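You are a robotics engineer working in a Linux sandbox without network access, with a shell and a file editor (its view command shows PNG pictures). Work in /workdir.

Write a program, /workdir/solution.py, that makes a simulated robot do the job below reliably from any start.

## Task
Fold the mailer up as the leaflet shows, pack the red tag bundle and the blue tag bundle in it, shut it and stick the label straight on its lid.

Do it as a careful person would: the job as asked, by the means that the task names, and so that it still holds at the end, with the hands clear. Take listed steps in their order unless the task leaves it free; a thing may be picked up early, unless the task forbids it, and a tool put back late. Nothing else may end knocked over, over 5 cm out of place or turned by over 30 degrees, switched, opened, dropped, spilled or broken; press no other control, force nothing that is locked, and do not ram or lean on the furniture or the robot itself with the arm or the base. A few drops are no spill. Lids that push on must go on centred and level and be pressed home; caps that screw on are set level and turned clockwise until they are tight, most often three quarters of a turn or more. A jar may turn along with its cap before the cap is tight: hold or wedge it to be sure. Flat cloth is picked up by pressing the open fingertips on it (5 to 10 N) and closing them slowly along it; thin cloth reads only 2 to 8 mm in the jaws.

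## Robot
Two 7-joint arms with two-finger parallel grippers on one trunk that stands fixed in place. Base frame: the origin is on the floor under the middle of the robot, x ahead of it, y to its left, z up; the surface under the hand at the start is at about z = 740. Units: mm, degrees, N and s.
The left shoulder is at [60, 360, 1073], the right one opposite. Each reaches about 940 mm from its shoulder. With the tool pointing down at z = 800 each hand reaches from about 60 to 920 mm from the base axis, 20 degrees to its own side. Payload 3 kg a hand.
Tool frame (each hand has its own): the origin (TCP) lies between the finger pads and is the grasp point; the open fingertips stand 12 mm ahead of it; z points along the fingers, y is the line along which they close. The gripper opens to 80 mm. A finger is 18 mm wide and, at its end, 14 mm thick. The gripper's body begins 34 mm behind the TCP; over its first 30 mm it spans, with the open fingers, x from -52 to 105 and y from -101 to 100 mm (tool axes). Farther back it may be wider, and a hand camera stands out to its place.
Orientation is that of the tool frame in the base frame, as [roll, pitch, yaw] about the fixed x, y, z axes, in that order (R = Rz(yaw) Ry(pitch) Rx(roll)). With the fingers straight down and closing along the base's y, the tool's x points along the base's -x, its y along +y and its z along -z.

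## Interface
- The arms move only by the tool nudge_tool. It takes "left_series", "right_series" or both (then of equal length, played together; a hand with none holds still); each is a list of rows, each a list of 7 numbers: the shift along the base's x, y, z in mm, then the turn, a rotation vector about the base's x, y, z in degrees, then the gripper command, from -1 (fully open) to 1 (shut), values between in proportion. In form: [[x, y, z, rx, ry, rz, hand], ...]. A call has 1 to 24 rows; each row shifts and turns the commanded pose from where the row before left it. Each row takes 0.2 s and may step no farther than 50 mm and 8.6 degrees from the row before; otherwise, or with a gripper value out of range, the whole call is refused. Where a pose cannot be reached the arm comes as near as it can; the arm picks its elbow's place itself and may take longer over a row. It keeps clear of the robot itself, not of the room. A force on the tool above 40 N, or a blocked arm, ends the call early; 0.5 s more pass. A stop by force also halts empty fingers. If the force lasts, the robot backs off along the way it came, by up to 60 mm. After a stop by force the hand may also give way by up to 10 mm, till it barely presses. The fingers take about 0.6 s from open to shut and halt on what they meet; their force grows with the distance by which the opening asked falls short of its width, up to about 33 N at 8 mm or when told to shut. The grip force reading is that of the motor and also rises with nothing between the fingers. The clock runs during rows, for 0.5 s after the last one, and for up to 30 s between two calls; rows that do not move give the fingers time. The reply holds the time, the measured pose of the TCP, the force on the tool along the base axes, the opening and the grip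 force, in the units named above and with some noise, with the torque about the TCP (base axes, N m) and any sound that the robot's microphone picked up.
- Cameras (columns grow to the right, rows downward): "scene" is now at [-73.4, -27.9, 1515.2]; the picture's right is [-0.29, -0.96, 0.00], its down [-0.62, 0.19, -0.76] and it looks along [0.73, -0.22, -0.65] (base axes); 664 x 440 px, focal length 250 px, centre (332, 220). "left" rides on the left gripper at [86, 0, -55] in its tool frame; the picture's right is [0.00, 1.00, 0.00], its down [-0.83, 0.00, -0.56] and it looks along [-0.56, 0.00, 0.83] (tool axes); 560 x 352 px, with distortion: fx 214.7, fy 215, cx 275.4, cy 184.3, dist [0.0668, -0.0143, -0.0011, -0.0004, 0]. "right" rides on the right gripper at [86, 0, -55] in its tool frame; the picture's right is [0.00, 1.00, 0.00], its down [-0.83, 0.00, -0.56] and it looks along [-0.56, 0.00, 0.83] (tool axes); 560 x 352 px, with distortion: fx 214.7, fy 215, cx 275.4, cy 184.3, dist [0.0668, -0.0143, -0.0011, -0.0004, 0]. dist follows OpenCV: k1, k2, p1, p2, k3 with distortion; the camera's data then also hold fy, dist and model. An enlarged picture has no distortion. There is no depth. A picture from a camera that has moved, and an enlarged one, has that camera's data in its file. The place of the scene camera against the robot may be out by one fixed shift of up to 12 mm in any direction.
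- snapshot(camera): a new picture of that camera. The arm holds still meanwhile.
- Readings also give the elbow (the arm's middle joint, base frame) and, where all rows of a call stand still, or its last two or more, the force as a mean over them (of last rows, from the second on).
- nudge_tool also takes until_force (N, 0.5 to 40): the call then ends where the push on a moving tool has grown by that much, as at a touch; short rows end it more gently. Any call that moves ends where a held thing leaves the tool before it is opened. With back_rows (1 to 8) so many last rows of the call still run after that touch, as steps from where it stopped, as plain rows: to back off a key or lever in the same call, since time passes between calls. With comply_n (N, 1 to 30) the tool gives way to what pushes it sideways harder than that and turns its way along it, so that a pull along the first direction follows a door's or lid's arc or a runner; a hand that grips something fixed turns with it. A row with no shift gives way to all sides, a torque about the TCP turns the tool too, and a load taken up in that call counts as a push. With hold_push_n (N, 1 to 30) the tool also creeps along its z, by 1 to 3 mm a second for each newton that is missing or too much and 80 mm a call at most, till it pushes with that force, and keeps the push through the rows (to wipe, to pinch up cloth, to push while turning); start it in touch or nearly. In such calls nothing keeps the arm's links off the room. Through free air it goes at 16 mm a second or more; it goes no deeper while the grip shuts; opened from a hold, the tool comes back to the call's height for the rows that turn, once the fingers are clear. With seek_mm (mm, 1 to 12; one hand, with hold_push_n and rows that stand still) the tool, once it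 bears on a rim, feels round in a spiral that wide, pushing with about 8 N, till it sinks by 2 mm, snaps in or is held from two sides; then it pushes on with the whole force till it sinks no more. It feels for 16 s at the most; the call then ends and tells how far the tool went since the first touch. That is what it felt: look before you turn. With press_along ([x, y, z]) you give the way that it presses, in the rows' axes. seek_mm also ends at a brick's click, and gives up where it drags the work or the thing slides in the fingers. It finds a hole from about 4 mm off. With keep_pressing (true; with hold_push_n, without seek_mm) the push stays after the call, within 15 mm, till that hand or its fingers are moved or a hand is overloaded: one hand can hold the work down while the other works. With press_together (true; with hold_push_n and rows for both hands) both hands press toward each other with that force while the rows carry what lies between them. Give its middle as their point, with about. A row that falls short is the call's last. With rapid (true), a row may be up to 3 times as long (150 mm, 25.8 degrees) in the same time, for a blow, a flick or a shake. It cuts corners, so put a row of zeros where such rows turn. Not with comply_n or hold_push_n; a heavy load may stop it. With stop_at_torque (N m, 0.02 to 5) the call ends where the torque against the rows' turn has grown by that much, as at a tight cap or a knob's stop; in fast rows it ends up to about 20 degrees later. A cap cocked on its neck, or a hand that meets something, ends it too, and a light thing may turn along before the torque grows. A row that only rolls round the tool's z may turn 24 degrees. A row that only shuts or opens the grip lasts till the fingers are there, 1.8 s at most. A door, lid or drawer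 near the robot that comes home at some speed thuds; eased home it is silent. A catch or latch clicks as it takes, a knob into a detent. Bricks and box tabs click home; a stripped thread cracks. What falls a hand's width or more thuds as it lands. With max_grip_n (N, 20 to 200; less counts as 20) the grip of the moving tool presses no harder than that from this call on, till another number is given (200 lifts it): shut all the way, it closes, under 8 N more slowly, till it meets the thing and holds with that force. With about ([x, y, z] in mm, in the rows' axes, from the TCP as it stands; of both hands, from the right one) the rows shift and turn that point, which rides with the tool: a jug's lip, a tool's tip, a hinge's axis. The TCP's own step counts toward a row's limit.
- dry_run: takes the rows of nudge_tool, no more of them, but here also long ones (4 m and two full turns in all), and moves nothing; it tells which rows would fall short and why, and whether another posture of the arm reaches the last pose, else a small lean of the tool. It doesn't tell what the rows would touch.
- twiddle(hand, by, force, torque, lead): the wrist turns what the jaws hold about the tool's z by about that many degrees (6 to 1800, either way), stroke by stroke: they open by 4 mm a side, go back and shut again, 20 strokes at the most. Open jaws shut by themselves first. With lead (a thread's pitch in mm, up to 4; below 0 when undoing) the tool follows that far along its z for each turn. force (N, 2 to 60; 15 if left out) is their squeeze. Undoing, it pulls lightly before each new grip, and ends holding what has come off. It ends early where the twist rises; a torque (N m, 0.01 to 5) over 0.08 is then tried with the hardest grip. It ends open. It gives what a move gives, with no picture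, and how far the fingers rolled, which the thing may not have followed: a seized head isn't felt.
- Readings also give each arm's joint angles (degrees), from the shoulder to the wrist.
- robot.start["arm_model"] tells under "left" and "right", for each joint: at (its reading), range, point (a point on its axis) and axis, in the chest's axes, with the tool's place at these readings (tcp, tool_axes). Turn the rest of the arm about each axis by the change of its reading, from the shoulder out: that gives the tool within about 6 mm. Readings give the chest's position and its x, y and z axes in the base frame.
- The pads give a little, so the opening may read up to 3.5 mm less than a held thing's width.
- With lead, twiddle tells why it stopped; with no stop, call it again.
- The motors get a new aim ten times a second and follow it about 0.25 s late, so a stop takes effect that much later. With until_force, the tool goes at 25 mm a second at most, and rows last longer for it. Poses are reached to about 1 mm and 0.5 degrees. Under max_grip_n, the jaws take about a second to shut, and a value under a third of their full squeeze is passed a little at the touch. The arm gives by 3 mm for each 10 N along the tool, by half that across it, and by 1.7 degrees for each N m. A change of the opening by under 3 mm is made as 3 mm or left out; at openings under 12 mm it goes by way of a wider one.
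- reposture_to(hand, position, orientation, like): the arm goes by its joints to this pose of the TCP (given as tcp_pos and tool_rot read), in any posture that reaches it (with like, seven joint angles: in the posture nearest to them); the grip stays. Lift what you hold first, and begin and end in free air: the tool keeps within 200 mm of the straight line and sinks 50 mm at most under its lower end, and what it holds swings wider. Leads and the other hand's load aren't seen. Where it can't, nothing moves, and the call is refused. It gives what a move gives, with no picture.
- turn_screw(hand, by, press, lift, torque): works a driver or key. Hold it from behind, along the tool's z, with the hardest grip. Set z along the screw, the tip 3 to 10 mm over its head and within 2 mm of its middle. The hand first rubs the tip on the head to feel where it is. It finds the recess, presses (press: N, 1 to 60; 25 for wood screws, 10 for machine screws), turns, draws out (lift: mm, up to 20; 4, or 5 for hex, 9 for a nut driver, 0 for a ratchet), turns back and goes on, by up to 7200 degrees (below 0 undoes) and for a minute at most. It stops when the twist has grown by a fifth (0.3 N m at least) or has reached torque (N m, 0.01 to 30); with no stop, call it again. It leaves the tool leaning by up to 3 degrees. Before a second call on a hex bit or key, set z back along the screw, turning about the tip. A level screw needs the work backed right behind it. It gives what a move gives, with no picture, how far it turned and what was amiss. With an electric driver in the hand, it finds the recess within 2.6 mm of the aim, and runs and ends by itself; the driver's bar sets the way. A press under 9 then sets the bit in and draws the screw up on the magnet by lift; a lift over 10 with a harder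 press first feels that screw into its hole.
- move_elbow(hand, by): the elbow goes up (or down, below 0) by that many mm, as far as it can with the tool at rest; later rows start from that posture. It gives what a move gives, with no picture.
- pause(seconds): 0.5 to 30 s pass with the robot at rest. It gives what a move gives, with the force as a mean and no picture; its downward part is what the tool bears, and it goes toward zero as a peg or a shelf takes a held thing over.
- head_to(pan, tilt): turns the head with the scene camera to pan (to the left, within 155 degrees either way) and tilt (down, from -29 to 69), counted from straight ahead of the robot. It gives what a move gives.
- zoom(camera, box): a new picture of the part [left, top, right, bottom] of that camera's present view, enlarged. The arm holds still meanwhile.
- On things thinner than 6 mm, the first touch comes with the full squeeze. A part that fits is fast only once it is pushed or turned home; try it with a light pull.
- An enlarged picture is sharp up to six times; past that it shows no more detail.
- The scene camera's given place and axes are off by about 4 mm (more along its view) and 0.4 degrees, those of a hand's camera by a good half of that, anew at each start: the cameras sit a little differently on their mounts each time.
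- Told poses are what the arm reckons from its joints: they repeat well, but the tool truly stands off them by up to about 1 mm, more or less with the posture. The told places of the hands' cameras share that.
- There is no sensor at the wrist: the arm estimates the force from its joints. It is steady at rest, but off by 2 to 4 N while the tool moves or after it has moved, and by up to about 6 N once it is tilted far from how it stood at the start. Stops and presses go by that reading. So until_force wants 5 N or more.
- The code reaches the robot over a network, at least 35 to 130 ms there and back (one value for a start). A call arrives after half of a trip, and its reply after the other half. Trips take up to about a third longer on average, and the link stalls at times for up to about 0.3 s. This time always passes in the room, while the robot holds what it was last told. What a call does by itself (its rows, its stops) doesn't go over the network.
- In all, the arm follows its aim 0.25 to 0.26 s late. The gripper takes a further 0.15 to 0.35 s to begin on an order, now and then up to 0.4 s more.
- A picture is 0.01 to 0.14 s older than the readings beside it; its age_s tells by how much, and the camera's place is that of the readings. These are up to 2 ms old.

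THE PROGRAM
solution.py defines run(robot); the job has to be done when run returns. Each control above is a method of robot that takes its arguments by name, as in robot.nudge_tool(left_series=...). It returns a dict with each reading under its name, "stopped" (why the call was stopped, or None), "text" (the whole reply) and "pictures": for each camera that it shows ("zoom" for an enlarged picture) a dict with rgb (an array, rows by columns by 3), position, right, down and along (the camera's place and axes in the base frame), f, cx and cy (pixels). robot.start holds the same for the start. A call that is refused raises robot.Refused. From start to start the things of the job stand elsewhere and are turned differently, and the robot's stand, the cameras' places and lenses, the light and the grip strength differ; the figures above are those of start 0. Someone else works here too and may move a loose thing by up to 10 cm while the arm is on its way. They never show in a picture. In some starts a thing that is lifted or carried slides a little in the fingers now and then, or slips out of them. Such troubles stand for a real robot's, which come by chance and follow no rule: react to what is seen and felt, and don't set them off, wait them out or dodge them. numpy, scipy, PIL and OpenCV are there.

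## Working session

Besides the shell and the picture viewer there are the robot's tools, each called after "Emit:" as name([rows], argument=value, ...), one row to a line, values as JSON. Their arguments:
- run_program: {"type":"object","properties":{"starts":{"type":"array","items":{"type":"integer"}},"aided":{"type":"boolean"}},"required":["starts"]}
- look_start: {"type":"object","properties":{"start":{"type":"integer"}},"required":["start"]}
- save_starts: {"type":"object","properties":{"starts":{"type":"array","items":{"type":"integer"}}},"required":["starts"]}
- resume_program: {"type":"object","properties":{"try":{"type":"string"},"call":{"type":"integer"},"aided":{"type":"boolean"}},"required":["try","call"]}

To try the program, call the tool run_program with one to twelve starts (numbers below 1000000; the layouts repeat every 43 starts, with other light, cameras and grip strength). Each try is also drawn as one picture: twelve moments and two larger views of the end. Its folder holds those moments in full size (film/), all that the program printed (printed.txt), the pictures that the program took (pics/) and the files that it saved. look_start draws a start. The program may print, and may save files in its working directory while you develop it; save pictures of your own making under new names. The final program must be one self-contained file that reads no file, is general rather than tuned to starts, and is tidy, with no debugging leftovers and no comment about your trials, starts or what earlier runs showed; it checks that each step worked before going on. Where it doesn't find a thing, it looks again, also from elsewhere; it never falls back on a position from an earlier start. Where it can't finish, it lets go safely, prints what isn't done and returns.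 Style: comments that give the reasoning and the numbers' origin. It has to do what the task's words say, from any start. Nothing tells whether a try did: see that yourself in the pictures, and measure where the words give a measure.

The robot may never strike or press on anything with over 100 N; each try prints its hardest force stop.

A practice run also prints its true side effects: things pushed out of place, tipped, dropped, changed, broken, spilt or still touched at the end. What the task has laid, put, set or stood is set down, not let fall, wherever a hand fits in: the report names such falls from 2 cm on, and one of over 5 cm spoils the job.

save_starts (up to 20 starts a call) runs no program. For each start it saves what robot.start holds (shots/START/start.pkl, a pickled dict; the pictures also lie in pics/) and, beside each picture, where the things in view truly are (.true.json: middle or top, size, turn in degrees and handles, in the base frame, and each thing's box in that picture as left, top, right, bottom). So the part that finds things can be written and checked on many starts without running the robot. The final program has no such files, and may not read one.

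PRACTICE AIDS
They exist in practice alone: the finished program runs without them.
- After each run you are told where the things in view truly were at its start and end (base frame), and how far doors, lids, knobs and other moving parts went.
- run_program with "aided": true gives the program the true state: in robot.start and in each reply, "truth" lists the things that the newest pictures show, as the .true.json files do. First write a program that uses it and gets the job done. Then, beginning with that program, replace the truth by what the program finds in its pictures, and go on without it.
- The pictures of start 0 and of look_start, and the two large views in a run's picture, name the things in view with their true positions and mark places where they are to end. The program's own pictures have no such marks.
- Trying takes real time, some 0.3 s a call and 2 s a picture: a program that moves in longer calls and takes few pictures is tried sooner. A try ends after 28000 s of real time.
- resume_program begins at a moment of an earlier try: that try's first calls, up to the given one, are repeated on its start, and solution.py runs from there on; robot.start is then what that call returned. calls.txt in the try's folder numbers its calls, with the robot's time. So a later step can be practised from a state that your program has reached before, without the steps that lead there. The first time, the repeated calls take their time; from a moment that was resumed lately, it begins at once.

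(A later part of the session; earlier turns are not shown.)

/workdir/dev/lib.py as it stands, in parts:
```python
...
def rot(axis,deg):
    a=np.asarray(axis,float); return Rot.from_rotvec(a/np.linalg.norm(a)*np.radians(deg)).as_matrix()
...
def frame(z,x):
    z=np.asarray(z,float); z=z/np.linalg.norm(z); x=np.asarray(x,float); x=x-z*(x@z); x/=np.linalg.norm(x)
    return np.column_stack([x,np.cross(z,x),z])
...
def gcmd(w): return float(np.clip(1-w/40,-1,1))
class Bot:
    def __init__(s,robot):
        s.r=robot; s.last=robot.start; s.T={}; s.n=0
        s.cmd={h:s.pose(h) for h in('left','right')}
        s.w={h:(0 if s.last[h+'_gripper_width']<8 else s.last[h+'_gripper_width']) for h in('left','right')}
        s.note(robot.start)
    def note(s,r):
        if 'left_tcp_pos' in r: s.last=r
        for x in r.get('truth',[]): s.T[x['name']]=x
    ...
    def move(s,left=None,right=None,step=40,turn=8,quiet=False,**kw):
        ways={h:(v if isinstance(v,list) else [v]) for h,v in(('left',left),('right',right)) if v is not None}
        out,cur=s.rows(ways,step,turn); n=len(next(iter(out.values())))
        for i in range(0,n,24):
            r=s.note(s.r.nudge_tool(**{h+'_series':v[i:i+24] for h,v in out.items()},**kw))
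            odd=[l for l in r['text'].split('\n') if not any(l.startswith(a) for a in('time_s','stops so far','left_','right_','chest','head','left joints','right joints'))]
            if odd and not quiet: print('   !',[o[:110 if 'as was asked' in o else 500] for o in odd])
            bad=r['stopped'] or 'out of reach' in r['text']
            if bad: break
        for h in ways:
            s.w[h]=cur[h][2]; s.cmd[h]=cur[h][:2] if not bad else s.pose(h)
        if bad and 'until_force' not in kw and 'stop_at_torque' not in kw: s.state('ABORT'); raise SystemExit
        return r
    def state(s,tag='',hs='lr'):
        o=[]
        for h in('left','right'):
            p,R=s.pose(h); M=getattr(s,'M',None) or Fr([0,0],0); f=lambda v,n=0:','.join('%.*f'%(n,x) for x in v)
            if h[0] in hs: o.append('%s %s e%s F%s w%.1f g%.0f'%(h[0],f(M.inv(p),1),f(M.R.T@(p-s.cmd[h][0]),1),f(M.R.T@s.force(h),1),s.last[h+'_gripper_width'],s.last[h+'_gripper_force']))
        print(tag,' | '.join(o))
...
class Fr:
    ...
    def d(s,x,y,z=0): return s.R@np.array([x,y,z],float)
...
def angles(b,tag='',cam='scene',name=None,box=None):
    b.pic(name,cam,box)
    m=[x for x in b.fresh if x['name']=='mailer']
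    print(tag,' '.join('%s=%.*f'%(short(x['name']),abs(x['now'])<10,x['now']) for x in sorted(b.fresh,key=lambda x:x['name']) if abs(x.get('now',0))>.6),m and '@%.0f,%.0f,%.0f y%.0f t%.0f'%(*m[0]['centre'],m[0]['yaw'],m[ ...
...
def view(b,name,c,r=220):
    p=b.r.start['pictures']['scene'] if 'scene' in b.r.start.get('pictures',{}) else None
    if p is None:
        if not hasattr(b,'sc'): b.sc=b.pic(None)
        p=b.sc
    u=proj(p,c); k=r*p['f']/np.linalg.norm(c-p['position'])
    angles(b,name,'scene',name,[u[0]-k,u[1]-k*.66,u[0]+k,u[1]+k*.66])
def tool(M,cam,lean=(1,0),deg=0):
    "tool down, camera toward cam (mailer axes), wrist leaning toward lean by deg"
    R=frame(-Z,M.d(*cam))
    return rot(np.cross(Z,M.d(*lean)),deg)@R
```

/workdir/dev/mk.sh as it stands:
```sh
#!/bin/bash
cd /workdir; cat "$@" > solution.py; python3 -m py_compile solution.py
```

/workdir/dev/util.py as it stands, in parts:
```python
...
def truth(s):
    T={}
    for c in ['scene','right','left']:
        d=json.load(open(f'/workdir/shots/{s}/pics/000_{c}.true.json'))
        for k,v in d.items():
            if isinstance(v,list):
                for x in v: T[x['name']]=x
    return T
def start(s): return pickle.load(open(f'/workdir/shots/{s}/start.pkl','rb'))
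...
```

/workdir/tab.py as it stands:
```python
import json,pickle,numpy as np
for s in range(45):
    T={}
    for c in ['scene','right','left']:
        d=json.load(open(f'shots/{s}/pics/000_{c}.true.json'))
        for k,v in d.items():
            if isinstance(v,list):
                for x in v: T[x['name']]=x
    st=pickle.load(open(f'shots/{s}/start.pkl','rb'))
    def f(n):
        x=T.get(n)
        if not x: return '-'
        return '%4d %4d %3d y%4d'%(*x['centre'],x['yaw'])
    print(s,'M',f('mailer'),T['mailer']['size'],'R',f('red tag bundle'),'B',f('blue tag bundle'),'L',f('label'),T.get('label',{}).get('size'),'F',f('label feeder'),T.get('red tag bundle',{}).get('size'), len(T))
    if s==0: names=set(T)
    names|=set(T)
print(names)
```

```bash
cd /workdir; python tab.py | head -60
```

```text
0 M  629    4 741 y-129 [176.0, 108.0, 3.0] R  679  325 748 y  60 B  569  293 748 y  33 L  594 -340 815 y -71 [60.0, 85.0, 0.0] F  632 -327 777 y -71 [92.0, 39.0, 17.0] 16
1 M  617 -200 741 y-105 [176.0, 108.0, 3.0] R  562   92 748 y  98 B  708  180 748 y -44 L  648 -492 815 y-115 [60.0, 85.0, 0.0] F  685 -510 777 y-115 [92.0, 39.0, 17.0] 16
2 M  529  -86 741 y-103 [176.0, 108.0, 3.0] R  472  291 748 y-146 B  621  186 748 y -72 L  677 -467 815 y -72 [60.0, 85.0, 0.0] F - [92.0, 39.0, 17.0] 16
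3 M  592  -66 741 y   5 [176.0, 108.0, 3.0] R  485  238 748 y-124 B  722  290 748 y -43 L  659 -448 815 y -98 [60.0, 85.0, 0.0] F  699 -453 777 y -98 [92.0, 39.0, 17.0] 16
4 M  590 -105 741 y -78 [176.0, 108.0, 3.0] R  648  121 748 y 127 B  782  101 748 y -89 L  657 -557 815 y -91 [60.0, 85.0, 0.0] F - [92.0, 39.0, 17.0] 16
5 M  506  -82 741 y -97 [176.0, 108.0, 3.0] R  572  227 748 y -21 B  689  254 748 y-158 L  613 -294 815 y-110 [60.0, 85.0, 0.0] F  651 -307 777 y-110 [92.0, 39.0, 17.0] 16
6 M  514  -87 741 y 114 [176.0, 108.0, 3.0] R  412  217 748 y 177 B  592  102 748 y 129 L  405 -515 815 y -73 [60.0, 85.0, 0.0] F  444 -503 777 y -73 [92.0, 39.0, 17.0] 16
7 M  459 -136 741 y -71 [176.0, 108.0, 3.0] R  502  280 748 y -11 B  687  122 748 y-141 L  555 -459 815 y -71 [60.0, 85.0, 0.0] F  593 -445 777 y -71 [92.0, 39.0, 17.0] 16
8 M  511  -70 741 y -59 [176.0, 108.0, 3.0] R  380  292 748 y 126 B  573  160 748 y-167 L  498 -342 815 y-102 [60.0, 85.0, 0.0] F  538 -351 777 y-102 [92.0, 39.0, 17.0] 16
9 M  561 -145 741 y -88 [176.0, 108.0, 3.0] R  630  182 748 y-117 B  755  134 748 y-159 L  728 -439 815 y-119 [60.0, 85.0, 0.0] F  764 -458 777 y-119 [92.0, 39.0, 17.0] 16
10 M  591 -193 741 y -83 [176.0, 108.0, 3.0] R  522   95 748 y -54 B  682  113 748 y -79 L  638 -460 815 y-109 [60.0, 85.0, 0.0] F - [92.0, 39.0, 17.0] 16
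11 M  531 -202 741 y -71 [176.0, 108.0, 3.0] R  472  177 748 y-171 B  695  124 748 y 130 L  686 -556 815 y -75 [60.0, 85.0, 0.0] F - [92.0, 39.0, 17.0] 16
12 M  640 -126 741 y-131 [176.0, 108.0, 3.0] R  571  217 748 y 125 B  614  116 748 y   2 L  730 -439 815 y -91 [60.0, 85.0, 0.0] F - [92.0, 39.0, 17.0] 16
13 M  601 -265 741 y -90 [176.0, 108.0, 3.0] R  561   92 748 y  62 B  674  244 748 y -38 L  753 -452 815 y-121 [60.0, 85.0, 0.0] F - [92.0, 39.0, 17.0] 16
14 M  596 -138 741 y  43 [176.0, 108.0, 3.0] R  702  124 748 y 107 B  470  174 748 y -55 L  474 -522 815 y -96 [60.0, 85.0, 0.0] F  514 -527 777 y -96 [92.0, 39.0, 17.0] 16
15 M  495 -106 741 y-112 [176.0, 108.0, 3.0] R  471  216 748 y -68 B  621  164 748 y -43 L  668 -434 815 y-115 [60.0, 85.0, 0.0] F - [92.0, 39.0, 17.0] 16
16 M  454 -128 741 y-113 [176.0, 108.0, 3.0] R  639  157 748 y-139 B  460  121 748 y-161 L  579 -456 815 y -55 [60.0, 85.0, 0.0] F  612 -432 777 y -55 [92.0, 39.0, 17.0] 16
17 M  592 -167 741 y-101 [176.0, 108.0, 3.0] R  693  151 748 y  84 B  815   -2 748 y 145 L  795 -522 815 y -74 [60.0, 85.0, 0.0] F - [92.0, 39.0, 17.0] 16
18 M  502  -82 741 y -65 [176.0, 108.0, 3.0] R  694  129 748 y-178 B  525  309 748 y -39 L  539 -425 815 y -73 [60.0, 85.0, 0.0] F  578 -413 777 y -73 [92.0, 39.0, 17.0] 16
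19 M  513 -108 741 y -99 [176.0, 108.0, 3.0] R  701  250 748 y -53 B  696  105 748 y  29 L  675 -418 815 y -94 [60.0, 85.0, 0.0] F  716 -420 777 y -94 [92.0, 39.0, 17.0] 16
20 M  573  -86 741 y  36 [176.0, 108.0, 3.0] R  493  199 748 y  -7 B  580  300 748 y-168 L  637 -421 815 y -64 [60.0, 85.0, 0.0] F - [92.0, 39.0, 17.0] 16
21 M  592  -59 741 y -55 [176.0, 108.0, 3.0] R  517  329 748 y  54 B  534  224 748 y-152 L  560 -412 815 y -80 [60.0, 85.0, 0.0] F  600 -405 777 y -80 [92.0, 39.0, 17.0] 16
22 M  395 -186 741 y -79 [176.0, 108.0, 3.0] R  385  119 748 y-170 B  538  240 748 y-139 L  590 -419 815 y-106 [60.0, 85.0, 0.0] F  629 -430 777 y-106 [92.0, 39.0, 17.0] 16
23 M  581  -50 741 y-130 [176.0, 108.0, 3.0] R  550  184 748 y  43 B  762  236 748 y  78 L  595 -436 815 y -70 [60.0, 85.0, 0.0] F  633 -423 777 y -70 [92.0, 39.0, 17.0] 16
24 M  598 -170 741 y  21 [176.0, 108.0, 3.0] R  581  275 748 y   1 B  615  190 748 y  23 L  559 -483 815 y -64 [60.0, 85.0, 0.0] F  596 -466 777 y -64 [92.0, 39.0, 17.0] 16
25 M  594    1 741 y-111 [176.0, 108.0, 3.0] R  866  290 748 y-177 B  770  162 748 y-175 L  591 -361 815 y-103 [60.0, 85.0, 0.0] F  631 -370 777 y-103 [92.0, 39.0, 17.0] 16
26 M  698 -137 741 y  88 [176.0, 108.0, 3.0] R  575  274 748 y -75 B  555   92 748 y -35 L  488 -504 815 y-115 [60.0, 85.0, 0.0] F  525 -521 777 y-115 [92.0, 39.0, 17.0] 16
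27 M  488 -134 741 y  76 [176.0, 108.0, 3.0] R  499  140 748 y  61 B  663  161 748 y -44 L  439 -499 815 y -62 [60.0, 85.0, 0.0] F  475 -480 777 y -62 [92.0, 39.0, 17.0] 16
28 M  503 -114 741 y-146 [176.0, 108.0, 3.0] R  615  179 748 y 125 B  448  304 748 y 102 L  506 -463 815 y-108 [60.0, 85.0, 0.0] F  545 -475 777 y-108 [92.0, 39.0, 17.0] 16
29 M  576  -16 741 y -60 [176.0, 108.0, 3.0] R  516  302 748 y  23 B  661  292 748 y -96 L  725 -357 815 y -51 [60.0, 85.0, 0.0] F - [92.0, 39.0, 17.0] 16
30 M  413 -104 741 y -43 [176.0, 108.0, 3.0] R  339  216 748 y-159 B  463  331 748 y  -8 L  497 -407 815 y -81 [60.0, 85.0, 0.0] F  537 -401 777 y -81 [92.0, 39.0, 17.0] 16
31 M  608 -138 741 y  46 [176.0, 108.0, 3.0] R  538  344 748 y-116 B  716  241 748 y -28 L  608 -415 815 y-101 [60.0, 85.0, 0.0] F  648 -422 777 y-101 [92.0, 39.0, 17.0] 16
32 M  653  -91 741 y  39 [176.0, 108.0, 3.0] R  558  207 748 y -74 B  763  221 748 y -38 L  772 -404 815 y -94 [60.0, 85.0, 0.0] F - [92.0, 39.0, 17.0] 16
33 M  642   30 741 y 157 [176.0, 108.0, 3.0] R  541  202 748 y-155 B  670  255 748 y  73 L  650 -345 815 y-120 [60.0, 85.0, 0.0] F  685 -365 777 y-120 [92.0, 39.0, 17.0] 16
34 M  488  -69 741 y -65 [176.0, 108.0, 3.0] R  451  339 748 y  71 B  739  232 748 y  16 L  650 -268 815 y -83 [60.0, 85.0, 0.0] F  690 -263 777 y -83 [92.0, 39.0, 17.0] 16
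35 M  684 -133 741 y   6 [176.0, 108.0, 3.0] R  765  275 748 y  85 B  541  167 748 y -75 L  618 -477 815 y -61 [60.0, 85.0, 0.0] F  654 -457 777 y -61 [92.0, 39.0, 17.0] 16
36 M  616 -176 741 y-109 [176.0, 108.0, 3.0] R  648  236 748 y -16 B  697   64 748 y-164 L  563 -539 815 y -69 [60.0, 85.0, 0.0] F  601 -524 777 y -69 [92.0, 39.0, 17.0] 16
37 M  568  -24 741 y-107 [176.0, 108.0, 3.0] R  760  146 748 y-170 B  622  377 748 y-140 L  598 -354 815 y -58 [60.0, 85.0, 0.0] F  632 -332 777 y -58 [92.0, 39.0, 17.0] 16
38 M  437  -99 741 y -55 [176.0, 108.0, 3.0] R  378  174 748 y  42 B  551  240 748 y 172 L  624 -447 815 y-115 [60.0, 85.0, 0.0] F  660 -464 777 y-115 [92.0, 39.0, 17.0] 16
39 M  521 -156 741 y-102 [176.0, 108.0, 3.0] R  504  138 748 y -29 B  681  197 748 y-118 L  515 -558 815 y -86 [60.0, 85.0, 0.0] F  555 -555 777 y -86 [92.0, 39.0, 17.0] 16
40 M  467 -119 741 y -80 [176.0, 108.0, 3.0] R  501  184 748 y -70 B  618  142 748 y 135 L  606 -386 815 y-109 [60.0, 85.0, 0.0] F  645 -400 777 y-109 [92.0, 39.0, 17.0] 16
41 M  588 -147 741 y 139 [176.0, 108.0, 3.0] R  427  151 748 y -23 B  625  184 748 y -13 L  595 -363 815 y-110 [60.0, 85.0, 0.0] F  633 -377 777 y-110 [92.0, 39.0, 17.0] 16
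42 M  466 -177 741 y -30 [176.0, 108.0, 3.0] R  552  198 748 y -15 B  406  190 748 y -63 L  420 -399 815 y-106 [60.0, 85.0, 0.0] F  459 -410 777 y-106 [92.0, 39.0, 17.0] 16
43 M  629    4 741 y-129 [176.0, 108.0, 3.0] R  679  325 748 y  60 B  569  293 748 y  33 L  594 -340 815 y -71 [60.0, 85.0, 0.0] F  632 -327 777 y -71 [92.0, 39.0, 17.0] 16
44 M  617 -200 741 y-105 [176.0, 108.0, 3.0] R  562   92 748 y  98 B  708  180 748 y -44 L  648 -492 815 y-115 [60.0, 85.0, 0.0] F  685 -509 777 y-115 [92.0, 39.0, 17.0] 16
{'plate rest', 'mailer left outer wall', 'mailer inside', 'mailer back wall', 'label feeder', 'mailer right back ear', 'mailer', 'mailer leaflet', 'mailer tuck flap', 'mailer left lid wing', 'stripper plate', 'mailer left front ear', 'mailer right front ear', 'red tag bundle', 'label', 'blue tag bundle', 'mailer front wall', 'mailer left back ear', 'mailer left inner wall', 'mailer right lid wing', 'mailer right outer wall', 'mailer right inner wall', 'head plate', 'mailer right wall top', 'mailer lid', 'mailer left wall top'}
```

```bash
cd /workdir; ls runs/006_start0 runs/007_start9 runs/008_start9 | head -60; python - <<'E'
import sys; sys.path.insert(0,'dev')
from util import *
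T=truth(9)
for k,v in T.items(): print(k,{a:b for a,b in v.items() if a not in('name','box')})
s=start(9); print(s.keys()); print(s['arm_model'])
E
```

```text
runs/006_start0:
a.png
b.png
c.png
calls.txt
d.png
e0.png
e1.png
e2.png
e3.png
e4.png
e5.png
film
film.png
pics
printed.txt
solution.py

runs/007_start9:
calls.txt
film
film.png
p_front.pkl
p_front.png
p_front1.pkl
p_front1.png
p_front2.pkl
p_front2.png
p_front3.pkl
p_front3.png
p_own.pkl
p_own.png
p_side.pkl
p_side.png
p_side1.pkl
p_side1.png
p_side2.pkl
p_side2.png
p_top.pkl
p_top.png
p_top0.pkl
p_top0.png
p_top1.pkl
p_top1.png
p_top2.pkl
p_top2.png
pics
printed.txt
solution.py

runs/008_start9:
calls.txt
film
film.png
p_a0.pkl
p_a0.png
p_a1.pkl
p_a1.png
p_a2.pkl
p_a2.png
mailer {'centre': [561.0, -145.0, 741.0], 'size': [176.0, 108.0, 3.0], 'yaw': -88.0, 'tilt': 0, 'foot_top_z': [740.0, 743.0]}
red tag bundle {'centre': [630.0, 182.0, 748.0], 'size': [92.0, 39.0, 17.0], 'yaw': -117.0, 'tilt': 0, 'foot_top_z': [740.0, 757.0]}
mailer inside {'top': [565.0, -145.0, 743.0], 'size': [132.0, 81.0], 'yaw': -88.0}
blue tag bundle {'centre': [755.0, 134.0, 748.0], 'size': [92.0, 39.0, 17.0], 'yaw': -159.0, 'tilt': 0, 'foot_top_z': [740.0, 757.0]}
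label {'centre': [728.0, -439.0, 815.0], 'size': [60.0, 85.0, 0.0], 'yaw': -119.0, 'tilt': 0, 'foot_top_z': [814.0, 816.0]}
mailer right back ear {'centre': [646.0, -251.0, 741.0], 'handles': [[642.0, -270.0, 741.0]], 'moves': 'turns', 'axis': [-1.0, -0.03, 0.0], 'pivot': [647.0, -228.0, 741.0], 'now': 0.0, 'shut_open': [90.0, 0.0]}
mailer right wall top {'centre': [566.0, -294.0, 741.0], 'moves': 'turns', 'axis': [-1.0, -0.03, 0.0], 'pivot': [566.0, -291.0, 741.0], 'now': 0.0, 'shut_open': [90.0, 0.0]}
mailer right inner wall {'centre': [567.0, -326.0, 741.0], 'handles': [[567.0, -346.0, 741.0]], 'moves': 'turns', 'axis': [-1.0, -0.03, 0.0], 'pivot': [566.0, -298.0, 741.0], 'now': 0.0, 'shut_open': [90.0, 0.0]}
mailer right outer wall {'centre': [565.0, -262.0, 741.0], 'moves': 'turns', 'axis': [-1.0, -0.03, 0.0], 'pivot': [564.0, -234.0, 741.0], 'now': -0.0, 'shut_open': [90.0, 0.0]}
mailer right lid wing {'centre': [728.0, -238.0, 741.0], 'handles': [[740.0, -257.0, 741.0]], 'moves': 'turns', 'axis': [-1.0, -0.03, 0.0], 'pivot': [725.0, -217.0, 741.0], 'now': 0.0, 'shut_open': [90.0, 0.0]}
mailer right front ear {'centre': [483.0, -257.0, 741.0], 'handles': [[488.0, -275.0, 741.0]], 'moves': 'turns', 'axis': [-1.0, -0.03, 0.0], 'pivot': [481.0, -233.0, 741.0], 'now': -0.0, 'shut_open': [90.0, 0.0]}
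mailer back wall {'centre': [644.0, -143.0, 741.0], 'moves': 'turns', 'axis': [0.03, -1.0, 0.0], 'pivot': [615.0, -144.0, 741.0], 'now': -0.0, 'shut_open': [90.0, 0.0]}
label feeder {'centre': [764.0, -458.0, 777.0], 'size': [120.0, 118.0, 75.0], 'yaw': -119.0, 'tilt': 0, 'foot_top_z': [740.0, 815.0]}
mailer lid {'centre': [724.0, -140.0, 741.0], 'moves': 'turns', 'axis': [0.03, -1.0, 0.0], 'pivot': [672.0, -142.0, 741.0], 'now': -0.0, 'shut_open': [90.0, 0.0]}
mailer left inner wall {'centre': [555.0, 35.0, 741.0], 'handles': [[555.0, 55.0, 741.0]], 'moves': 'turns', 'axis': [1.0, 0.03, 0.0], 'pivot': [556.0, 7.0, 741.0], 'now': 0.0, 'shut_open': [90.0, 0.0]}
mailer front wall {'centre': [479.0, -148.0, 741.0], 'moves': 'turns', 'axis': [-0.03, 1.0, 0.0], 'pivot': [507.0, -147.0, 741.0], 'now': 0.0, 'shut_open': [90.0, 0.0]}
dict_keys(['stopped', 'text', 'time_s', 'left_tcp_pos', 'left_tool_rot', 'left_wrist_force', 'left_torque', 'left_gripper_width', 'left_gripper_force', 'left_joint angles', 'left_elbow', 'right_tcp_pos', 'right_tool_rot', 'right_wrist_force', 'right_torque', 'right_gripper_width', 'right_gripper_force', 'right_joint angles', 'right_elbow', 'chest position', 'chest axes', 'head pan, tilt', 'pictures', 'arm_model'])
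{'left': {'at': [20.18, 9.27, 5.47, 107.72, -0.97, 63.08, 26.15], 'range': [[-164.0, 164.0], [-99.0, 99.0], [-164.0, 164.0], [6.0, 174.0], [-164.0, 164.0], [-33.0, 179.0], [-209.0, 119.0]], 'point': [[60.0, 360.0, 0.0], [60.0, 360.0, 0.0], [107.8, 342.4, 311.9], [181.2, 307.1, 298.6], [523.0, 141.7, 198.2], [523.0, 141.7, 198.2], [602.0, 103.1, 91.1]], 'axis': [[0.0, 0.0, -1.0], [0.345, 0.9386, 0.0], [-0.1513, 0.0556, -0.9869], [0.4318, 0.9019, -0.0154], [-0.801, 0.3912, 0.4532], [0.4387, 0.8986, -0.0004], [0.0006, 0.0001, 1.0]], 'slides': [False, False, False, False, False, False, False], 'tcp': [601.9, 103.1, -8.9], 'tool_axes': [[-1.0, -0.0022, 0.0006], [-0.0022, 1.0, -0.0001], [-0.0006, -0.0001, -1.0]]}, 'right': {'at': [4.96, 7.57, 0.69, 118.9, -0.13, 53.47, 5.79], 'range': [[-164.0, 164.0], [-99.0, 99.0], [-164.0, 164.0], [6.0, 174.0], [-164.0, 164.0], [-33.0, 179.0], [-209.0, 119.0]], 'point': [[60.0, -360.0, 0.0], [60.0, -360.0, 0.0], [101.5, -356.4, 313.2], [182.9, -348.3, 302.4], [539.0, -312.9, 140.5], [539.0, -312.9, 140.5], [626.6, -304.1, 33.6]], 'axis': [[0.0, 0.0, 1.0], [-0.0865, 0.9963, 0.0], [0.1313, 0.0114, 0.9913], [-0.0984, 0.9951, 0.0016], [0.8002, 0.0801, -0.5944], [-0.0998, 0.995, -0.0003], [0.0011, -0.0002, -1.0]], 'slides': [False, False, False, False, False, False, False], 'tcp': [626.7, -304.1, -66.4], 'tool_axes': [[-1.0, 0.0011, -0.0011], [0.0011, 1.0, -0.0002], [0.0011, -0.0002, -1.0]]}}
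```

View /workdir/runs/006_start0/a.png

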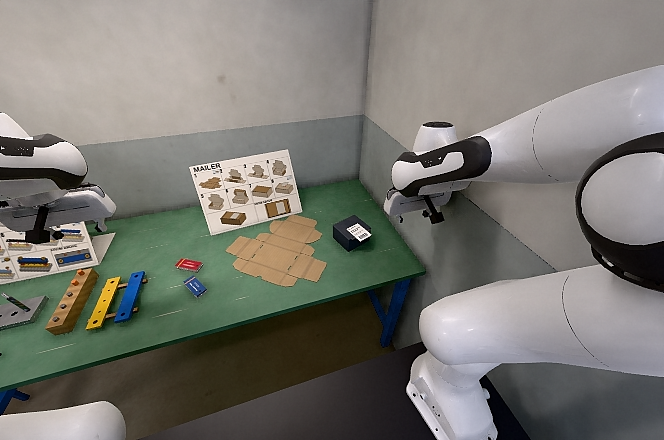

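```bash
cd /workdir; python - <<'E'
from PIL import Image
import glob
for f in sorted(glob.glob('runs/006_start0/*.png')): print(f,Image.open(f).size)
E
cat runs/006_start0/solution.py | tail -30
```

```text
runs/006_start0/a.png (664, 440)
runs/006_start0/b.png (664, 440)
runs/006_start0/c.png (664, 440)
runs/006_start0/d.png (560, 352)
runs/006_start0/e0.png (560, 350)
runs/006_start0/e1.png (560, 350)
runs/006_start0/e2.png (560, 350)
runs/006_start0/e3.png (560, 350)
runs/006_start0/e4.png (560, 350)
runs/006_start0/e5.png (560, 350)
runs/006_start0/film.png (1280, 1000)
import numpy as np, pickle
from PIL import Image
def run(robot):
    def sv(r,n,k='zoom'):
        p=r['pictures'][k]; Image.fromarray(p['rgb']).save(n+'.png'); print(n,p['rgb'].shape,p['f'],p['cx'],p['cy'])
    print(robot.start.keys())
    print([m for m in dir(robot) if not m.startswith('_')])
    r=robot.nudge_tool(left_series=[[0,15,0,0,0,0,-1]]*8,right_series=[[-20,-35,0,0,0,0,-1]]*8)
    print(r['text'], r.keys(), r['pictures'].keys())
    sv(robot.snapshot(camera='scene'),'a','scene')
    sv(robot.zoom(camera='scene',box=[180,140,310,220]),'b')
    sv(robot.zoom(camera='scene',box=[220,200,380,300]),'c')
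    r=robot.nudge_tool(right_series=[[20,35,0,0,0,0,-1]]*8+[[30,20,0,0,0,0,-1]]*8)
    print(r['text'])
    sv(robot.snapshot(camera='right'),'d','right')
    for i,b in enumerate([[100,60,280,200],[200,60,380,200],[300,60,480,200],[100,160,280,300],[200,160,380,300],[300,160,480,300]]):
        sv(robot.zoom(camera='right',box=b),'e%d'%i)
```

View /workdir/runs/006_start0/b.png

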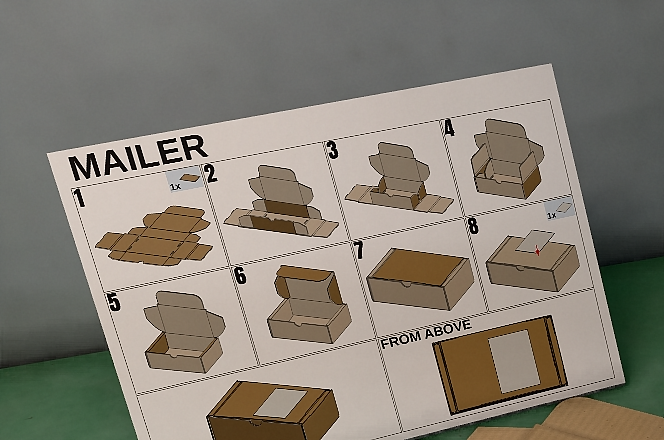

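View /workdir/runs/006_start0/c.png

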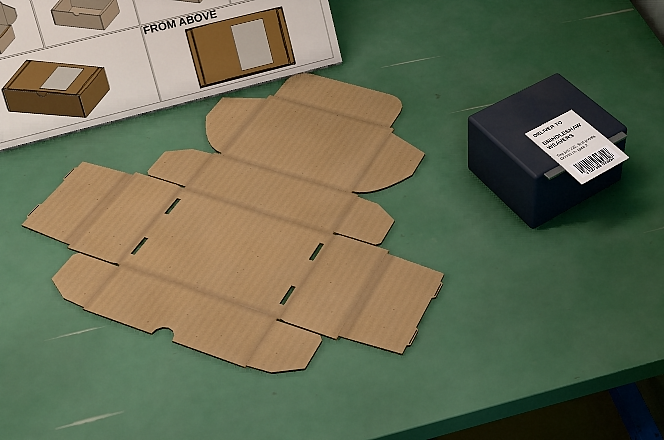

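```bash
cd /workdir; cat > dev/e5.py <<'E'
class Flap:
    "crease point c on the table, inward direction u, camera along cam"
    def __init__(s,c,u,cam): s.c=np.array(c,float); s.u=u; s.cam=cam; s.ax=np.cross(Z,u)
    def R(s,rho): return rot(s.ax,rho)@frame(-Z,s.cam)
    def pose(s,u,h,rho,w,e=0,t=0):
        "the tool point (e along the closing line inward, t toward the tip) lies at (u,h)"
        Q=rot(s.ax,rho)
        return (s.c+s.u*u+Z*h-Q@(s.u*e-Z*t),s.R(rho),w)
def scoop(b,h,F,L,depth=6.5,top=30,tag=''):
    w=L+5.5-14; w0=w+16; mid=-L-5+w0/2
    b.move(**{h:F.pose(mid,60,-2,w0,0,12.4)})
    b.move(**{h:F.pose(mid,6,-2,w0,0,12.4)},step=20)
    b.move(**{h:[F.pose(mid,1.4-depth,-2,w0,0,12.4)]*2},step=3); b.state('down',h[0])
    b.move(**{h:[F.pose(mid,1.4-depth,-2,w,0,12.4)]*2}); b.state('closed',h[0])
    a=mid+w/2+14
    b.move(**{h:[F.pose(a+2,2.5-depth,0,w,w/2+14,12.4)]}); b.state('in',h[0])
    for r0,r1 in((0,10),(10,top)):
        b.move(**{h:[F.pose(a+2+r*.12,2.5-depth,r,w,w/2+14,12.4) for r in np.linspace(r0,r1,int((r1-r0)/3)+1)[1:]]}); b.state(r1,h[0]); angles(b,'  ',h)
    b.r.pause(seconds=3)
    p,R=b.cmd[h]
    b.move(**{h:[(p,R,w+20),(p+Z*10,),(p+Z*50,)]},step=10); angles(b,tag+' set',h)
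def run(robot):
    b=Bot(robot)
    m=b.T['mailer']; b.M=M=Fr(m['centre'],m['yaw'])
    b.move(left=(M(-330,0,250),))
    F=Flap(M(85,-78,0),M.d(-1,0),M.d(0,-1))
    scoop(b,'right',F,50.5,tag='ear')
    view(b,'s1',M(85,-78,0),100)
    m=b.T['mailer']; b.M=M=Fr(m['centre'],m['yaw'])
    F=Flap(M(0,215.6,0),M.d(0,-1),M.d(1,0))
    b.move(right=(M(0,215,100),F.R(0)))
    scoop(b,'right',F,51.4,depth=9,tag='tuck')
    angles(b,'all')
    m=b.T['mailer']; b.M=M=Fr(m['centre'],m['yaw'])
    F=Flap(M(-35,-54,0),M.d(0,1),M.d(1,0))
    b.move(right=(M(0,-60,100),F.R(0)))
    scoop(b,'right',F,57,depth=9,tag='front')
    b.move(right=(M(250,0,250),))
    view(b,'s2',M(0,50,0),250)
E
dev/mk.sh dev/lib.py dev/e5.py
```

```text
(no output)
```

Emit:
run_program(starts=[9], aided=true)

```text
start 9: the program ran to its end; ended at 51 s after 35 calls; force stops 1, the hardest at 40 N; side effects: order box is still touched; order box front is still touched; picture: runs/034_start9/film.png
truly, at the start (base frame, mm): mailer middle [561.0, -145.0, 741.0], turned -88.0 degrees; red tag bundle middle [630.0, 182.0, 748.0], turned -117.0 degrees; mailer inside top [565.0, -145.0, 743.0], turned -88.0 degrees; blue tag bundle middle [755.0, 134.0, 748.0], turned -159.0 degrees; label middle [728.0, -439.0, 815.0], turned -119.0 degrees; mailer right back ear middle [646.0, -251.0, 741.0], turned to 0.0 degrees (shut 90.0, open 0.0); mailer right wall top middle [566.0, -294.0, 741.0], turned to 0.0 degrees (shut 90.0, open 0.0); mailer right inner wall middle [567.0, -326.0, 741.0], turned to 0.0 degrees (shut 90.0, open 0.0); mailer right outer wall middle [565.0, -262.0, 741.0], turned to -0.0 degrees (shut 90.0, open 0.0); mailer right lid wing middle [728.0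, -238.0, 741.0], turned to 0.0 degrees (shut 90.0, open 0.0); mailer right front ear middle [483.0, -257.0, 741.0], turned to -0.0 degrees (shut 90.0, open 0.0); mailer back wall middle [644.0, -143.0, 741.0], turned to -0.0 degrees (shut 90.0, open 0.0); label feeder middle [764.0, -458.0, 777.0], turned -119.0 degrees; mailer lid middle [724.0, -140.0, 741.0], turned to -0.0 degrees (shut 90.0, open 0.0); mailer left inner wall middle [555.0, 35.0, 741.0], turned to 0.0 degrees (shut 90.0, open 0.0); mailer front wall middle [479.0, -148.0, 741.0], turned to 0.0 degrees (shut 90.0, open 0.0)
truly, at the end (base frame, mm): mailer middle [554.0, -130.0, 742.0], turned -89.0 degrees; red tag bundle middle [630.0, 182.0, 748.0], turned -117.0 degrees; mailer inside top [558.0, -130.0, 743.0], turned -89.0 degrees; blue tag bundle middle [755.0, 134.0, 748.0], turned -159.0 degrees; label middle [728.0, -439.0, 815.0], turned -119.0 degrees; mailer front wall middle [472.0, -132.0, 742.0], turned to -0.0 degrees (shut 90.0, open 0.0); mailer left front ear middle [471.0, -23.0, 742.0], turned to 0.0 degrees (shut 90.0, open 0.0); mailer left outer wall middle [552.0, -13.0, 742.0], turned to 0.0 degrees (shut 90.0, open 0.0); mailer left wall top middle [552.0, 19.0, 742.0], turned to -0.0 degrees (shut 90.0, open 0.0); mailer right front ear middle [475.0, -240.0, 744.0], turned to 5.7 degrees (shut 90.0, open 0.0); mailer left inner wall middle [551.0, 50.0, 742.0], turned to 0.0 degrees (shut 90.0, open 0.0); mailer back wall middle [637.0, -129.0, 742.0], turned to 0.0 degrees (shut 90.0, open 0.0); mailer right outer wall middle [556.0, -247.0, 742.0], turned to 0.2 degrees (shut 90.0, open 0.0); mailer left back ear middle [633.0, -20.0, 742.0], turned to 0.0 degrees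 (shut 90.0, open 0.0); mailer right wall top middle [556.0, -279.0, 742.0], turned to -0.0 degrees (shut 90.0, open 0.0); mailer right back ear middle [637.0, -238.0, 742.0], turned to 0.1 degrees (shut 90.0, open 0.0)
truly, parts that move: mailer right back ear turns from 90 (shut) to 0 (open) degrees: 0 at the start, 0 to 0.1 on the way, 0.1 at the end; mailer right wall top turns from 90 (shut) to 0 (open) degrees: 0 at the start, 0 to 0 on the way, -0 at the end; mailer right inner wall turns from 90 (shut) to 0 (open) degrees: 0 at the start, 0 to 0 on the way, -0 at the end; mailer right outer wall turns from 90 (shut) to 0 (open) degrees: -0 at the start, -0 to 0.3 on the way, 0.2 at the end; mailer right lid wing turns from 90 (shut) to 0 (open) degrees: 0 at the start, 0 to 0 on the way, 0 at the end; mailer right front ear turns from 90 (shut) to 0 (open) degrees: -0 at the start, -0 to 11.5 on the way, 5.7 at the end; mailer back wall turns from 90 (shut) to 0 (open) degrees: -0 at the start, -0 to -0 on the way, 0 at the end; mailer lid turns from 90 (shut) to 0 (open) degrees: -0 at the start, -0 to -0 on the way, -0 at the end
down r 111.7,-77.7,14.1 e-0.3,0.3,6.8 F3.1,-5.8,21.0 w58.0 g0
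closed r 111.4,-76.8,14.2 e-0.5,1.2,6.9 F1.7,-5.4,18.7 w43.7 g7
in r 110.8,-76.9,15.0 e1.3,1.1,6.6 F6.6,-4.9,18.5 w43.6 g6
10 r 106.4,-77.0,19.9 e0.8,1.0,5.6 F6.0,-2.3,15.5 w43.2 g5
   RFE=12 @562,-141,742 y-88 t0
30 r 95.2,-77.5,29.1 e0.1,0.5,4.9 F8.8,-1.2,15.9 w40.4 g0
   RFE=5.7 @562,-139,742 y-89 t0
ear set RFE=5.7 @562,-131,742 y-89 t0
s1 RFE=5.7 @562,-131,742 y-89 t0
down r -0.4,243.8,14.5 e-0.4,0.9,9.7 F1.6,-3.6,15.9 w59.0 g1
closed r -0.4,244.0,14.5 e-0.4,1.1,9.7 F0.1,-1.8,18.2 w45.5 g10
in r -0.2,243.7,15.3 e-0.2,3.2,9.4 F-0.0,4.7,15.0 w45.4 g10
10 r -0.0,239.3,20.4 e-0.0,2.7,8.5 F0.4,5.4,12.1 w45.2 g8
   TF=12 @560,-131,742 y-89 t0
30 r -0.3,228.8,30.4 e-0.3,2.8,8.4 F2.2,4.2,12.9 w41.8 g0
   TF=5.4 @559,-131,742 y-89 t0
tuck set TF=5.4 @548,-131,742 y-89 t0
all TF=5.4 @548,-131,742 y-89 t0
down r -36.1,-84.2,13.1 e-1.1,-0.0,8.3 F3.8,-5.0,21.4 w64.8 g0
closed r -36.7,-82.9,13.7 e-1.7,1.3,8.9 F3.3,-4.8,22.7 w50.9 g8
in r -36.5,-81.8,14.8 e-1.5,-0.0,8.9 F3.5,-5.2,23.4 w50.2 g6
   ! ['stopped in row 2 (right hand): the force on the tool passed its limit at 40 N (the readings are from after the stop); the commanded pose is now the measured one']
ABORT l -315.5,7.2,249.9 e0.2,0.2,-0.1 F-0.2,-1.0,0.8 w80.0 g0 | r -36.9,-80.1,15.6 e0.0,0.0,0.0 F-0.2,1.3,1.4 w48.8 g0
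```

```bash
cd /workdir; cat > dev/e4.py <<'E'
def run(robot):
    b=Bot(robot)
    m=b.T['mailer']; b.M=M=Fr(m['centre'],m['yaw'])
    b.move(left=(M(-330,0,250),))
    for name,x,y,z0,dep,rho,w in(('table',-190,170,0,5,0,0),('card',0,0,2.5,5,0,0),('card',0,0,2.5,2,0,0),('card20',0,0,2.5,5,20,0),('card20',0,0,2.5,2,20,0),('pitch',0,0,2.5,4,-20,0)):
        m=b.T['mailer']; b.M=M=Fr(m['centre'],m['yaw'])
        R=tool(M,(0,-1),(1,0) if rho>=0 else (0,1),abs(rho))
        dz=12.4*np.cos(np.radians(rho))+(14*np.sin(np.radians(rho)) if rho>0 else 2)*(rho!=0)+z0
        b.move(right=(M(x,y,60),R,w)); b.move(right=(M(x,y,dz+4),),step=20)
        z=dz-dep
        b.move(right=[(M(x,y,z),)]*3,step=3); b.state('%s %d'%(name,dep),'r')
        for dx,dy in ((-40,0),(0,0),(0,30),(0,0)):
            b.move(right=[(M(x+dx,y+dy,z),)],step=4); b.state((dx,dy),'r')
            if z0: angles(b,'  ','right')
        b.move(right=(M(x,y,60),),step=10)
E
dev/mk.sh dev/lib.py dev/e4.py
```

```text
(no output)
```

Emit:
run_program(starts=[9], aided=true)

```text
start 9: the program ran to its end; ended at 12 s after 5 calls; force stops 0; side effects: none; picture: runs/035_start9/film.png
truly, at the start (base frame, mm): mailer middle [561.0, -145.0, 741.0], turned -88.0 degrees; red tag bundle middle [630.0, 182.0, 748.0], turned -117.0 degrees; mailer inside top [565.0, -145.0, 743.0], turned -88.0 degrees; blue tag bundle middle [755.0, 134.0, 748.0], turned -159.0 degrees; label middle [728.0, -439.0, 815.0], turned -119.0 degrees; mailer right back ear middle [646.0, -251.0, 741.0], turned to 0.0 degrees (shut 90.0, open 0.0); mailer right wall top middle [566.0, -294.0, 741.0], turned to 0.0 degrees (shut 90.0, open 0.0); mailer right inner wall middle [567.0, -326.0, 741.0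], turned to 0.0 degrees (shut 90.0, open 0.0); mailer right outer wall middle [565.0, -262.0, 741.0], turned to -0.0 degrees (shut 90.0, open 0.0); mailer right lid wing middle [728.0, -238.0, 741.0], turned to 0.0 degrees (shut 90.0, open 0.0); mailer right front ear middle [483.0, -257.0, 741.0], turned to -0.0 degrees (shut 90.0, open 0.0); mailer back wall middle [644.0, -143.0, 741.0], turned to -0.0 degrees (shut 90.0, open 0.0); label feeder middle [764.0, -458.0, 777.0], turned -119.0 degrees; mailer lid middle [724.0, -140.0, 741.0], turned to -0.0 degrees (shut 90.0, open 0.0); mailer left inner wall middle [555.0, 35.0, 741.0], turned to 0.0 degrees (shut 90.0, open 0.0); mailer front wall middle [479.0, -148.0, 741.0], turned to 0.0 degrees (shut 90.0, open 0.0)
truly, at the end (base frame, mm): mailer middle [561.0, -145.0, 741.0], turned -88.0 degrees; red tag bundle middle [630.0, 182.0, 748.0], turned -117.0 degrees; mailer inside top [565.0, -145.0, 743.0], turned -88.0 degrees; blue tag bundle middle [755.0, 134.0, 748.0], turned -159.0 degrees; label middle [728.0, -439.0, 815.0], turned -119.0 degrees; mailer left lid wing middle [722.0, -42.0, 741.0], turned to 0.0 degrees (shut 90.0, open 0.0); mailer left back ear middle [639.0, -34.0, 741.0], turned to 0.0 degrees (shut 90.0, open 0.0); mailer left inner wall middle [555.0, 35.0, 741.0], turned to 0.0 degrees (shut 90.0, open 0.0); mailer left wall top middle [556.0, 3.0, 741.0], turned to 0.0 degrees (shut 90.0, open 0.0); mailer left outer wall middle [557.0, -29.0, 741.0], turned to -0.0 degrees (shut 90.0, open 0.0); mailer lid middle [724.0, -140.0, 741.0], turned to -0.0 degrees (shut 90.0, open 0.0); mailer tuck flap middle [802.0, -138.0, 741.0], turned to -0.0 degrees (shut 90.0, open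 0.0); mailer back wall middle [644.0, -143.0, 741.0], turned to -0.0 degrees (shut 90.0, open 0.0); mailer left front ear middle [476.0, -40.0, 741.0], turned to -0.0 degrees (shut 90.0, open 0.0); mailer leaflet middle [973.0, -60.0, 873.0], turned -94.0 degrees; mailer right lid wing middle [728.0, -238.0, 741.0], turned to 0.0 degrees (shut 90.0, open 0.0)
truly, parts that move: mailer right back ear turns from 90 (shut) to 0 (open) degrees: 0 at the start, 0 to 0 on the way, 0 at the end; mailer right wall top turns from 90 (shut) to 0 (open) degrees: 0 at the start, 0 to 0 on the way, 0 at the end; mailer right inner wall turns from 90 (shut) to 0 (open) degrees: 0 at the start, 0 to 0 on the way, 0 at the end; mailer right outer wall turns from 90 (shut) to 0 (open) degrees: -0 at the start, -0 to -0 on the way, -0 at the end; mailer right lid wing turns from 90 (shut) to 0 (open) degrees: 0 at the start, 0 to 0 on the way, 0 at the end; mailer right front ear turns from 90 (shut) to 0 (open) degrees: -0 at the start, -0 to -0 on the way, -0 at the end; mailer back wall turns from 90 (shut) to 0 (open) degrees: -0 at the start, -0 to -0 on the way, -0 at the end; mailer lid turns from 90 (shut) to 0 (open) degrees: -0 at the start, -0 to -0 on the way, -0 at the end
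table 5 r -190.5,171.0,12.7 e-0.5,1.0,5.3 F3.1,-6.9,9.7 w0.0 g29
   ! ['right hand out of reach, approached as far as the arm can: row 9 (row 9: the arm is stretched; short by 4.0 mm and 0.0 degrees)']
ABORT l -329.7,-0.3,250.3 e0.3,-0.3,0.3 F-0.1,-1.7,0.2 w80.0 g0 | r -220.5,171.7,12.6 e0.0,0.0,0.0 F7.3,-0.3,7.9 w0.0 g29
```

```bash
cd /workdir; cat > dev/e4.py <<'E'
def run(robot):
    b=Bot(robot)
    m=b.T['mailer']; b.M=M=Fr(m['centre'],m['yaw'])
    for name,x,y,z0,dep,rho,w in(('table',-270,-60,0,5,0,0),('card',0,0,2.5,5,0,0),('card',0,0,2.5,2,0,0),('card20',0,0,2.5,5,20,0),('card20',0,0,2.5,2,20,0),('pitch',0,0,2.5,4,-20,0)):
        h='right' if z0 else 'left'
        m=b.T['mailer']; b.M=M=Fr(m['centre'],m['yaw'])
        R=tool(M,(0,-1),(1,0) if rho>=0 else (0,1),abs(rho))
        dz=12.4*np.cos(np.radians(rho))+(14*np.sin(np.radians(rho)) if rho>0 else 2)*(rho!=0)+z0
        b.move(**{h:(M(x,y,60),R,w)}); b.move(**{h:(M(x,y,dz+4),)},step=20); b.state('free',h[0])
        z=dz-dep
        b.move(**{h:[(M(x,y,z),)]*3},step=3); b.state('%s %d'%(name,dep),h[0])
        for dx,dy in ((-40,0),(0,0),(0,30),(0,0)):
            b.move(**{h:[(M(x+dx,y+dy,z),)]},step=4); b.state((dx,dy),h[0])
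            if z0: angles(b,'  ','right')
        b.move(**{h:(M(x,y,60),)},step=10)
        if not z0: b.move(left=(M(-400,0,250),))
E
dev/mk.sh dev/lib.py dev/e4.py
```

```text
(no output)
```

Emit:
run_program(starts=[9], aided=true)

```text
start 9: the program ran to its end; ended at 10 s after 5 calls; force stops 1, the hardest at 40 N; side effects: none; picture: runs/036_start9/film.png
truly, at the start (base frame, mm): mailer middle [561.0, -145.0, 741.0], turned -88.0 degrees; red tag bundle middle [630.0, 182.0, 748.0], turned -117.0 degrees; mailer inside top [565.0, -145.0, 743.0], turned -88.0 degrees; blue tag bundle middle [755.0, 134.0, 748.0], turned -159.0 degrees; label middle [728.0, -439.0, 815.0], turned -119.0 degrees; mailer right back ear middle [646.0, -251.0, 741.0], turned to 0.0 degrees (shut 90.0, open 0.0); mailer right wall top middle [566.0, -294.0, 741.0], turned to 0.0 degrees (shut 90.0, open 0.0); mailer right inner wall middle [567.0, -326.0, 741.0], turned to 0.0 degrees (shut 90.0, open 0.0); mailer right outer wall middle [565.0, -262.0, 741.0], turned to -0.0 degrees (shut 90.0, open 0.0); mailer right lid wing middle [728.0, -238.0, 741.0], turned to 0.0 degrees (shut 90.0, open 0.0); mailer right front ear middle [483.0, -257.0, 741.0], turned to -0.0 degrees (shut 90.0, open 0.0); mailer back wall middle [644.0, -143.0, 741.0], turned to -0.0 degrees (shut 90.0, open 0.0); label feeder middle [764.0, -458.0, 777.0], turned -119.0 degrees; mailer lid middle [724.0, -140.0, 741.0], turned to -0.0 degrees (shut 90.0, open 0.0); mailer left inner wall middle [555.0, 35.0, 741.0], turned to 0.0 degrees (shut 90.0, open 0.0); mailer front wall middle [479.0, -148.0, 741.0], turned to 0.0 degrees (shut 90.0, open 0.0)
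truly, at the end (base frame, mm): mailer middle [561.0, -145.0, 741.0], turned -88.0 degrees; red tag bundle middle [630.0, 182.0, 748.0], turned -117.0 degrees; mailer inside top [565.0, -145.0, 743.0], turned -88.0 degrees; blue tag bundle middle [755.0, 134.0, 748.0], turned -159.0 degrees; label middle [728.0, -439.0, 815.0], turned -119.0 degrees; mailer left inner wall middle [555.0, 35.0, 741.0], turned to 0.0 degrees (shut 90.0, open 0.0); mailer left wall top middle [556.0, 3.0, 741.0], turned to 0.0 degrees (shut 90.0, open 0.0); mailer left outer wall middle [557.0, -29.0, 741.0], turned to -0.0 degrees (shut 90.0, open 0.0); mailer left front ear middle [476.0, -40.0, 741.0], turned to -0.0 degrees (shut 90.0, open 0.0); mailer left back ear middle [639.0, -34.0, 741.0], turned to 0.0 degrees (shut 90.0, open 0.0); mailer right back ear middle [646.0, -251.0, 741.0], turned to 0.0 degrees (shut 90.0, open 0.0); mailer right wall top middle [566.0, -294.0, 741.0], turned to 0.0 degrees (shut 90.0, open 0.0); mailer right inner wall middle [567.0, -326.0, 741.0], turned to 0.0 degrees (shut 90.0, open 0.0); mailer right outer wall middle [565.0, -262.0, 741.0], turned to -0.0 degrees (shut 90.0, open 0.0); head plate middle [640.0, 397.0, 758.0], turned 0.0 degrees; mailer right lid wing middle [728.0, -238.0, 741.0], turned to 0.0 degrees (shut 90.0, open 0.0)
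truly, parts that move: mailer right back ear turns from 90 (shut) to 0 (open) degrees: 0 at the start, 0 to 0 on the way, 0 at the end; mailer right wall top turns from 90 (shut) to 0 (open) degrees: 0 at the start, 0 to 0 on the way, 0 at the end; mailer right inner wall turns from 90 (shut) to 0 (open) degrees: 0 at the start, 0 to 0 on the way, 0 at the end; mailer right outer wall turns from 90 (shut) to 0 (open) degrees: -0 at the start, -0 to -0 on the way, -0 at the end; mailer right lid wing turns from 90 (shut) to 0 (open) degrees: 0 at the start, 0 to 0 on the way, 0 at the end; mailer right front ear turns from 90 (shut) to 0 (open) degrees: -0 at the start, -0 to -0 on the way, -0 at the end; mailer back wall turns from 90 (shut) to 0 (open) degrees: -0 at the start, -0 to -0 on the way, -0 at the end; mailer lid turns from 90 (shut) to 0 (open) degrees: -0 at the start, -0 to -0 on the way, -0 at the end
free l -269.9,-60.3,15.9 e0.1,-0.3,-0.5 F-0.4,0.6,-0.7 w0.0 g29
table 5 l -270.1,-60.2,12.1 e-0.1,-0.2,4.7 F-2.4,-4.4,12.4 w0.0 g30
(-40, 0) l -304.8,-59.8,12.4 e5.2,0.2,5.0 F10.1,-5.6,12.0 w0.0 g29
   ! ['stopped in row 6 (left hand): the force on the tool passed its limit at 40 N (the readings are from after the stop); the commanded pose is now the measured one']
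ABORT l -295.9,-58.2,12.1 e0.0,0.0,0.0 F-0.6,-1.2,2.1 w0.0 g29 | r 161.6,60.1,266.4 e0.2,-0.0,-0.1 F0.5,-0.6,0.1 w80.0 g0
```

```bash
cd /workdir; python - <<'E'
s=open('dev/e4.py').read()
s=s.replace("('table',-270,-60,0,5,0,0),","").replace("    for name,x","    b.move(left=(M(-330,0,250),))\n    for name,x")
s=s.replace("('card',0,0,2.5,5,0,0),('card',0,0,2.5,2,0,0),('card20',0,0,2.5,5,20,0),('card20',0,0,2.5,2,20,0),('pitch',0,0,2.5,4,-20,0)","('card',0,0,2.5,1.5,0,0),('card20',0,0,2.5,1.5,20,0),('pitch',0,0,2.5,2,-20,0),('card',0,0,2.5,4,0,0),('card20',0,0,2.5,4,20,0)")
s=s.replace("((-40,0),(0,0),(0,30),(0,0))","((-40,0),(0,0),(0,-40))")
open('dev/e4.py','w').write(s)
s=open('dev/lib.py').read()
s=s.replace("s.state('ABORT'); raise SystemExit","s.state('ABORT'); raise Abort")
s=s.replace("class Bot:","class Abort(SystemExit): pass\nclass Bot:")
open('dev/lib.py','w').write(s)
E
dev/mk.sh dev/lib.py dev/e4.py
```

```text
(no output)
```

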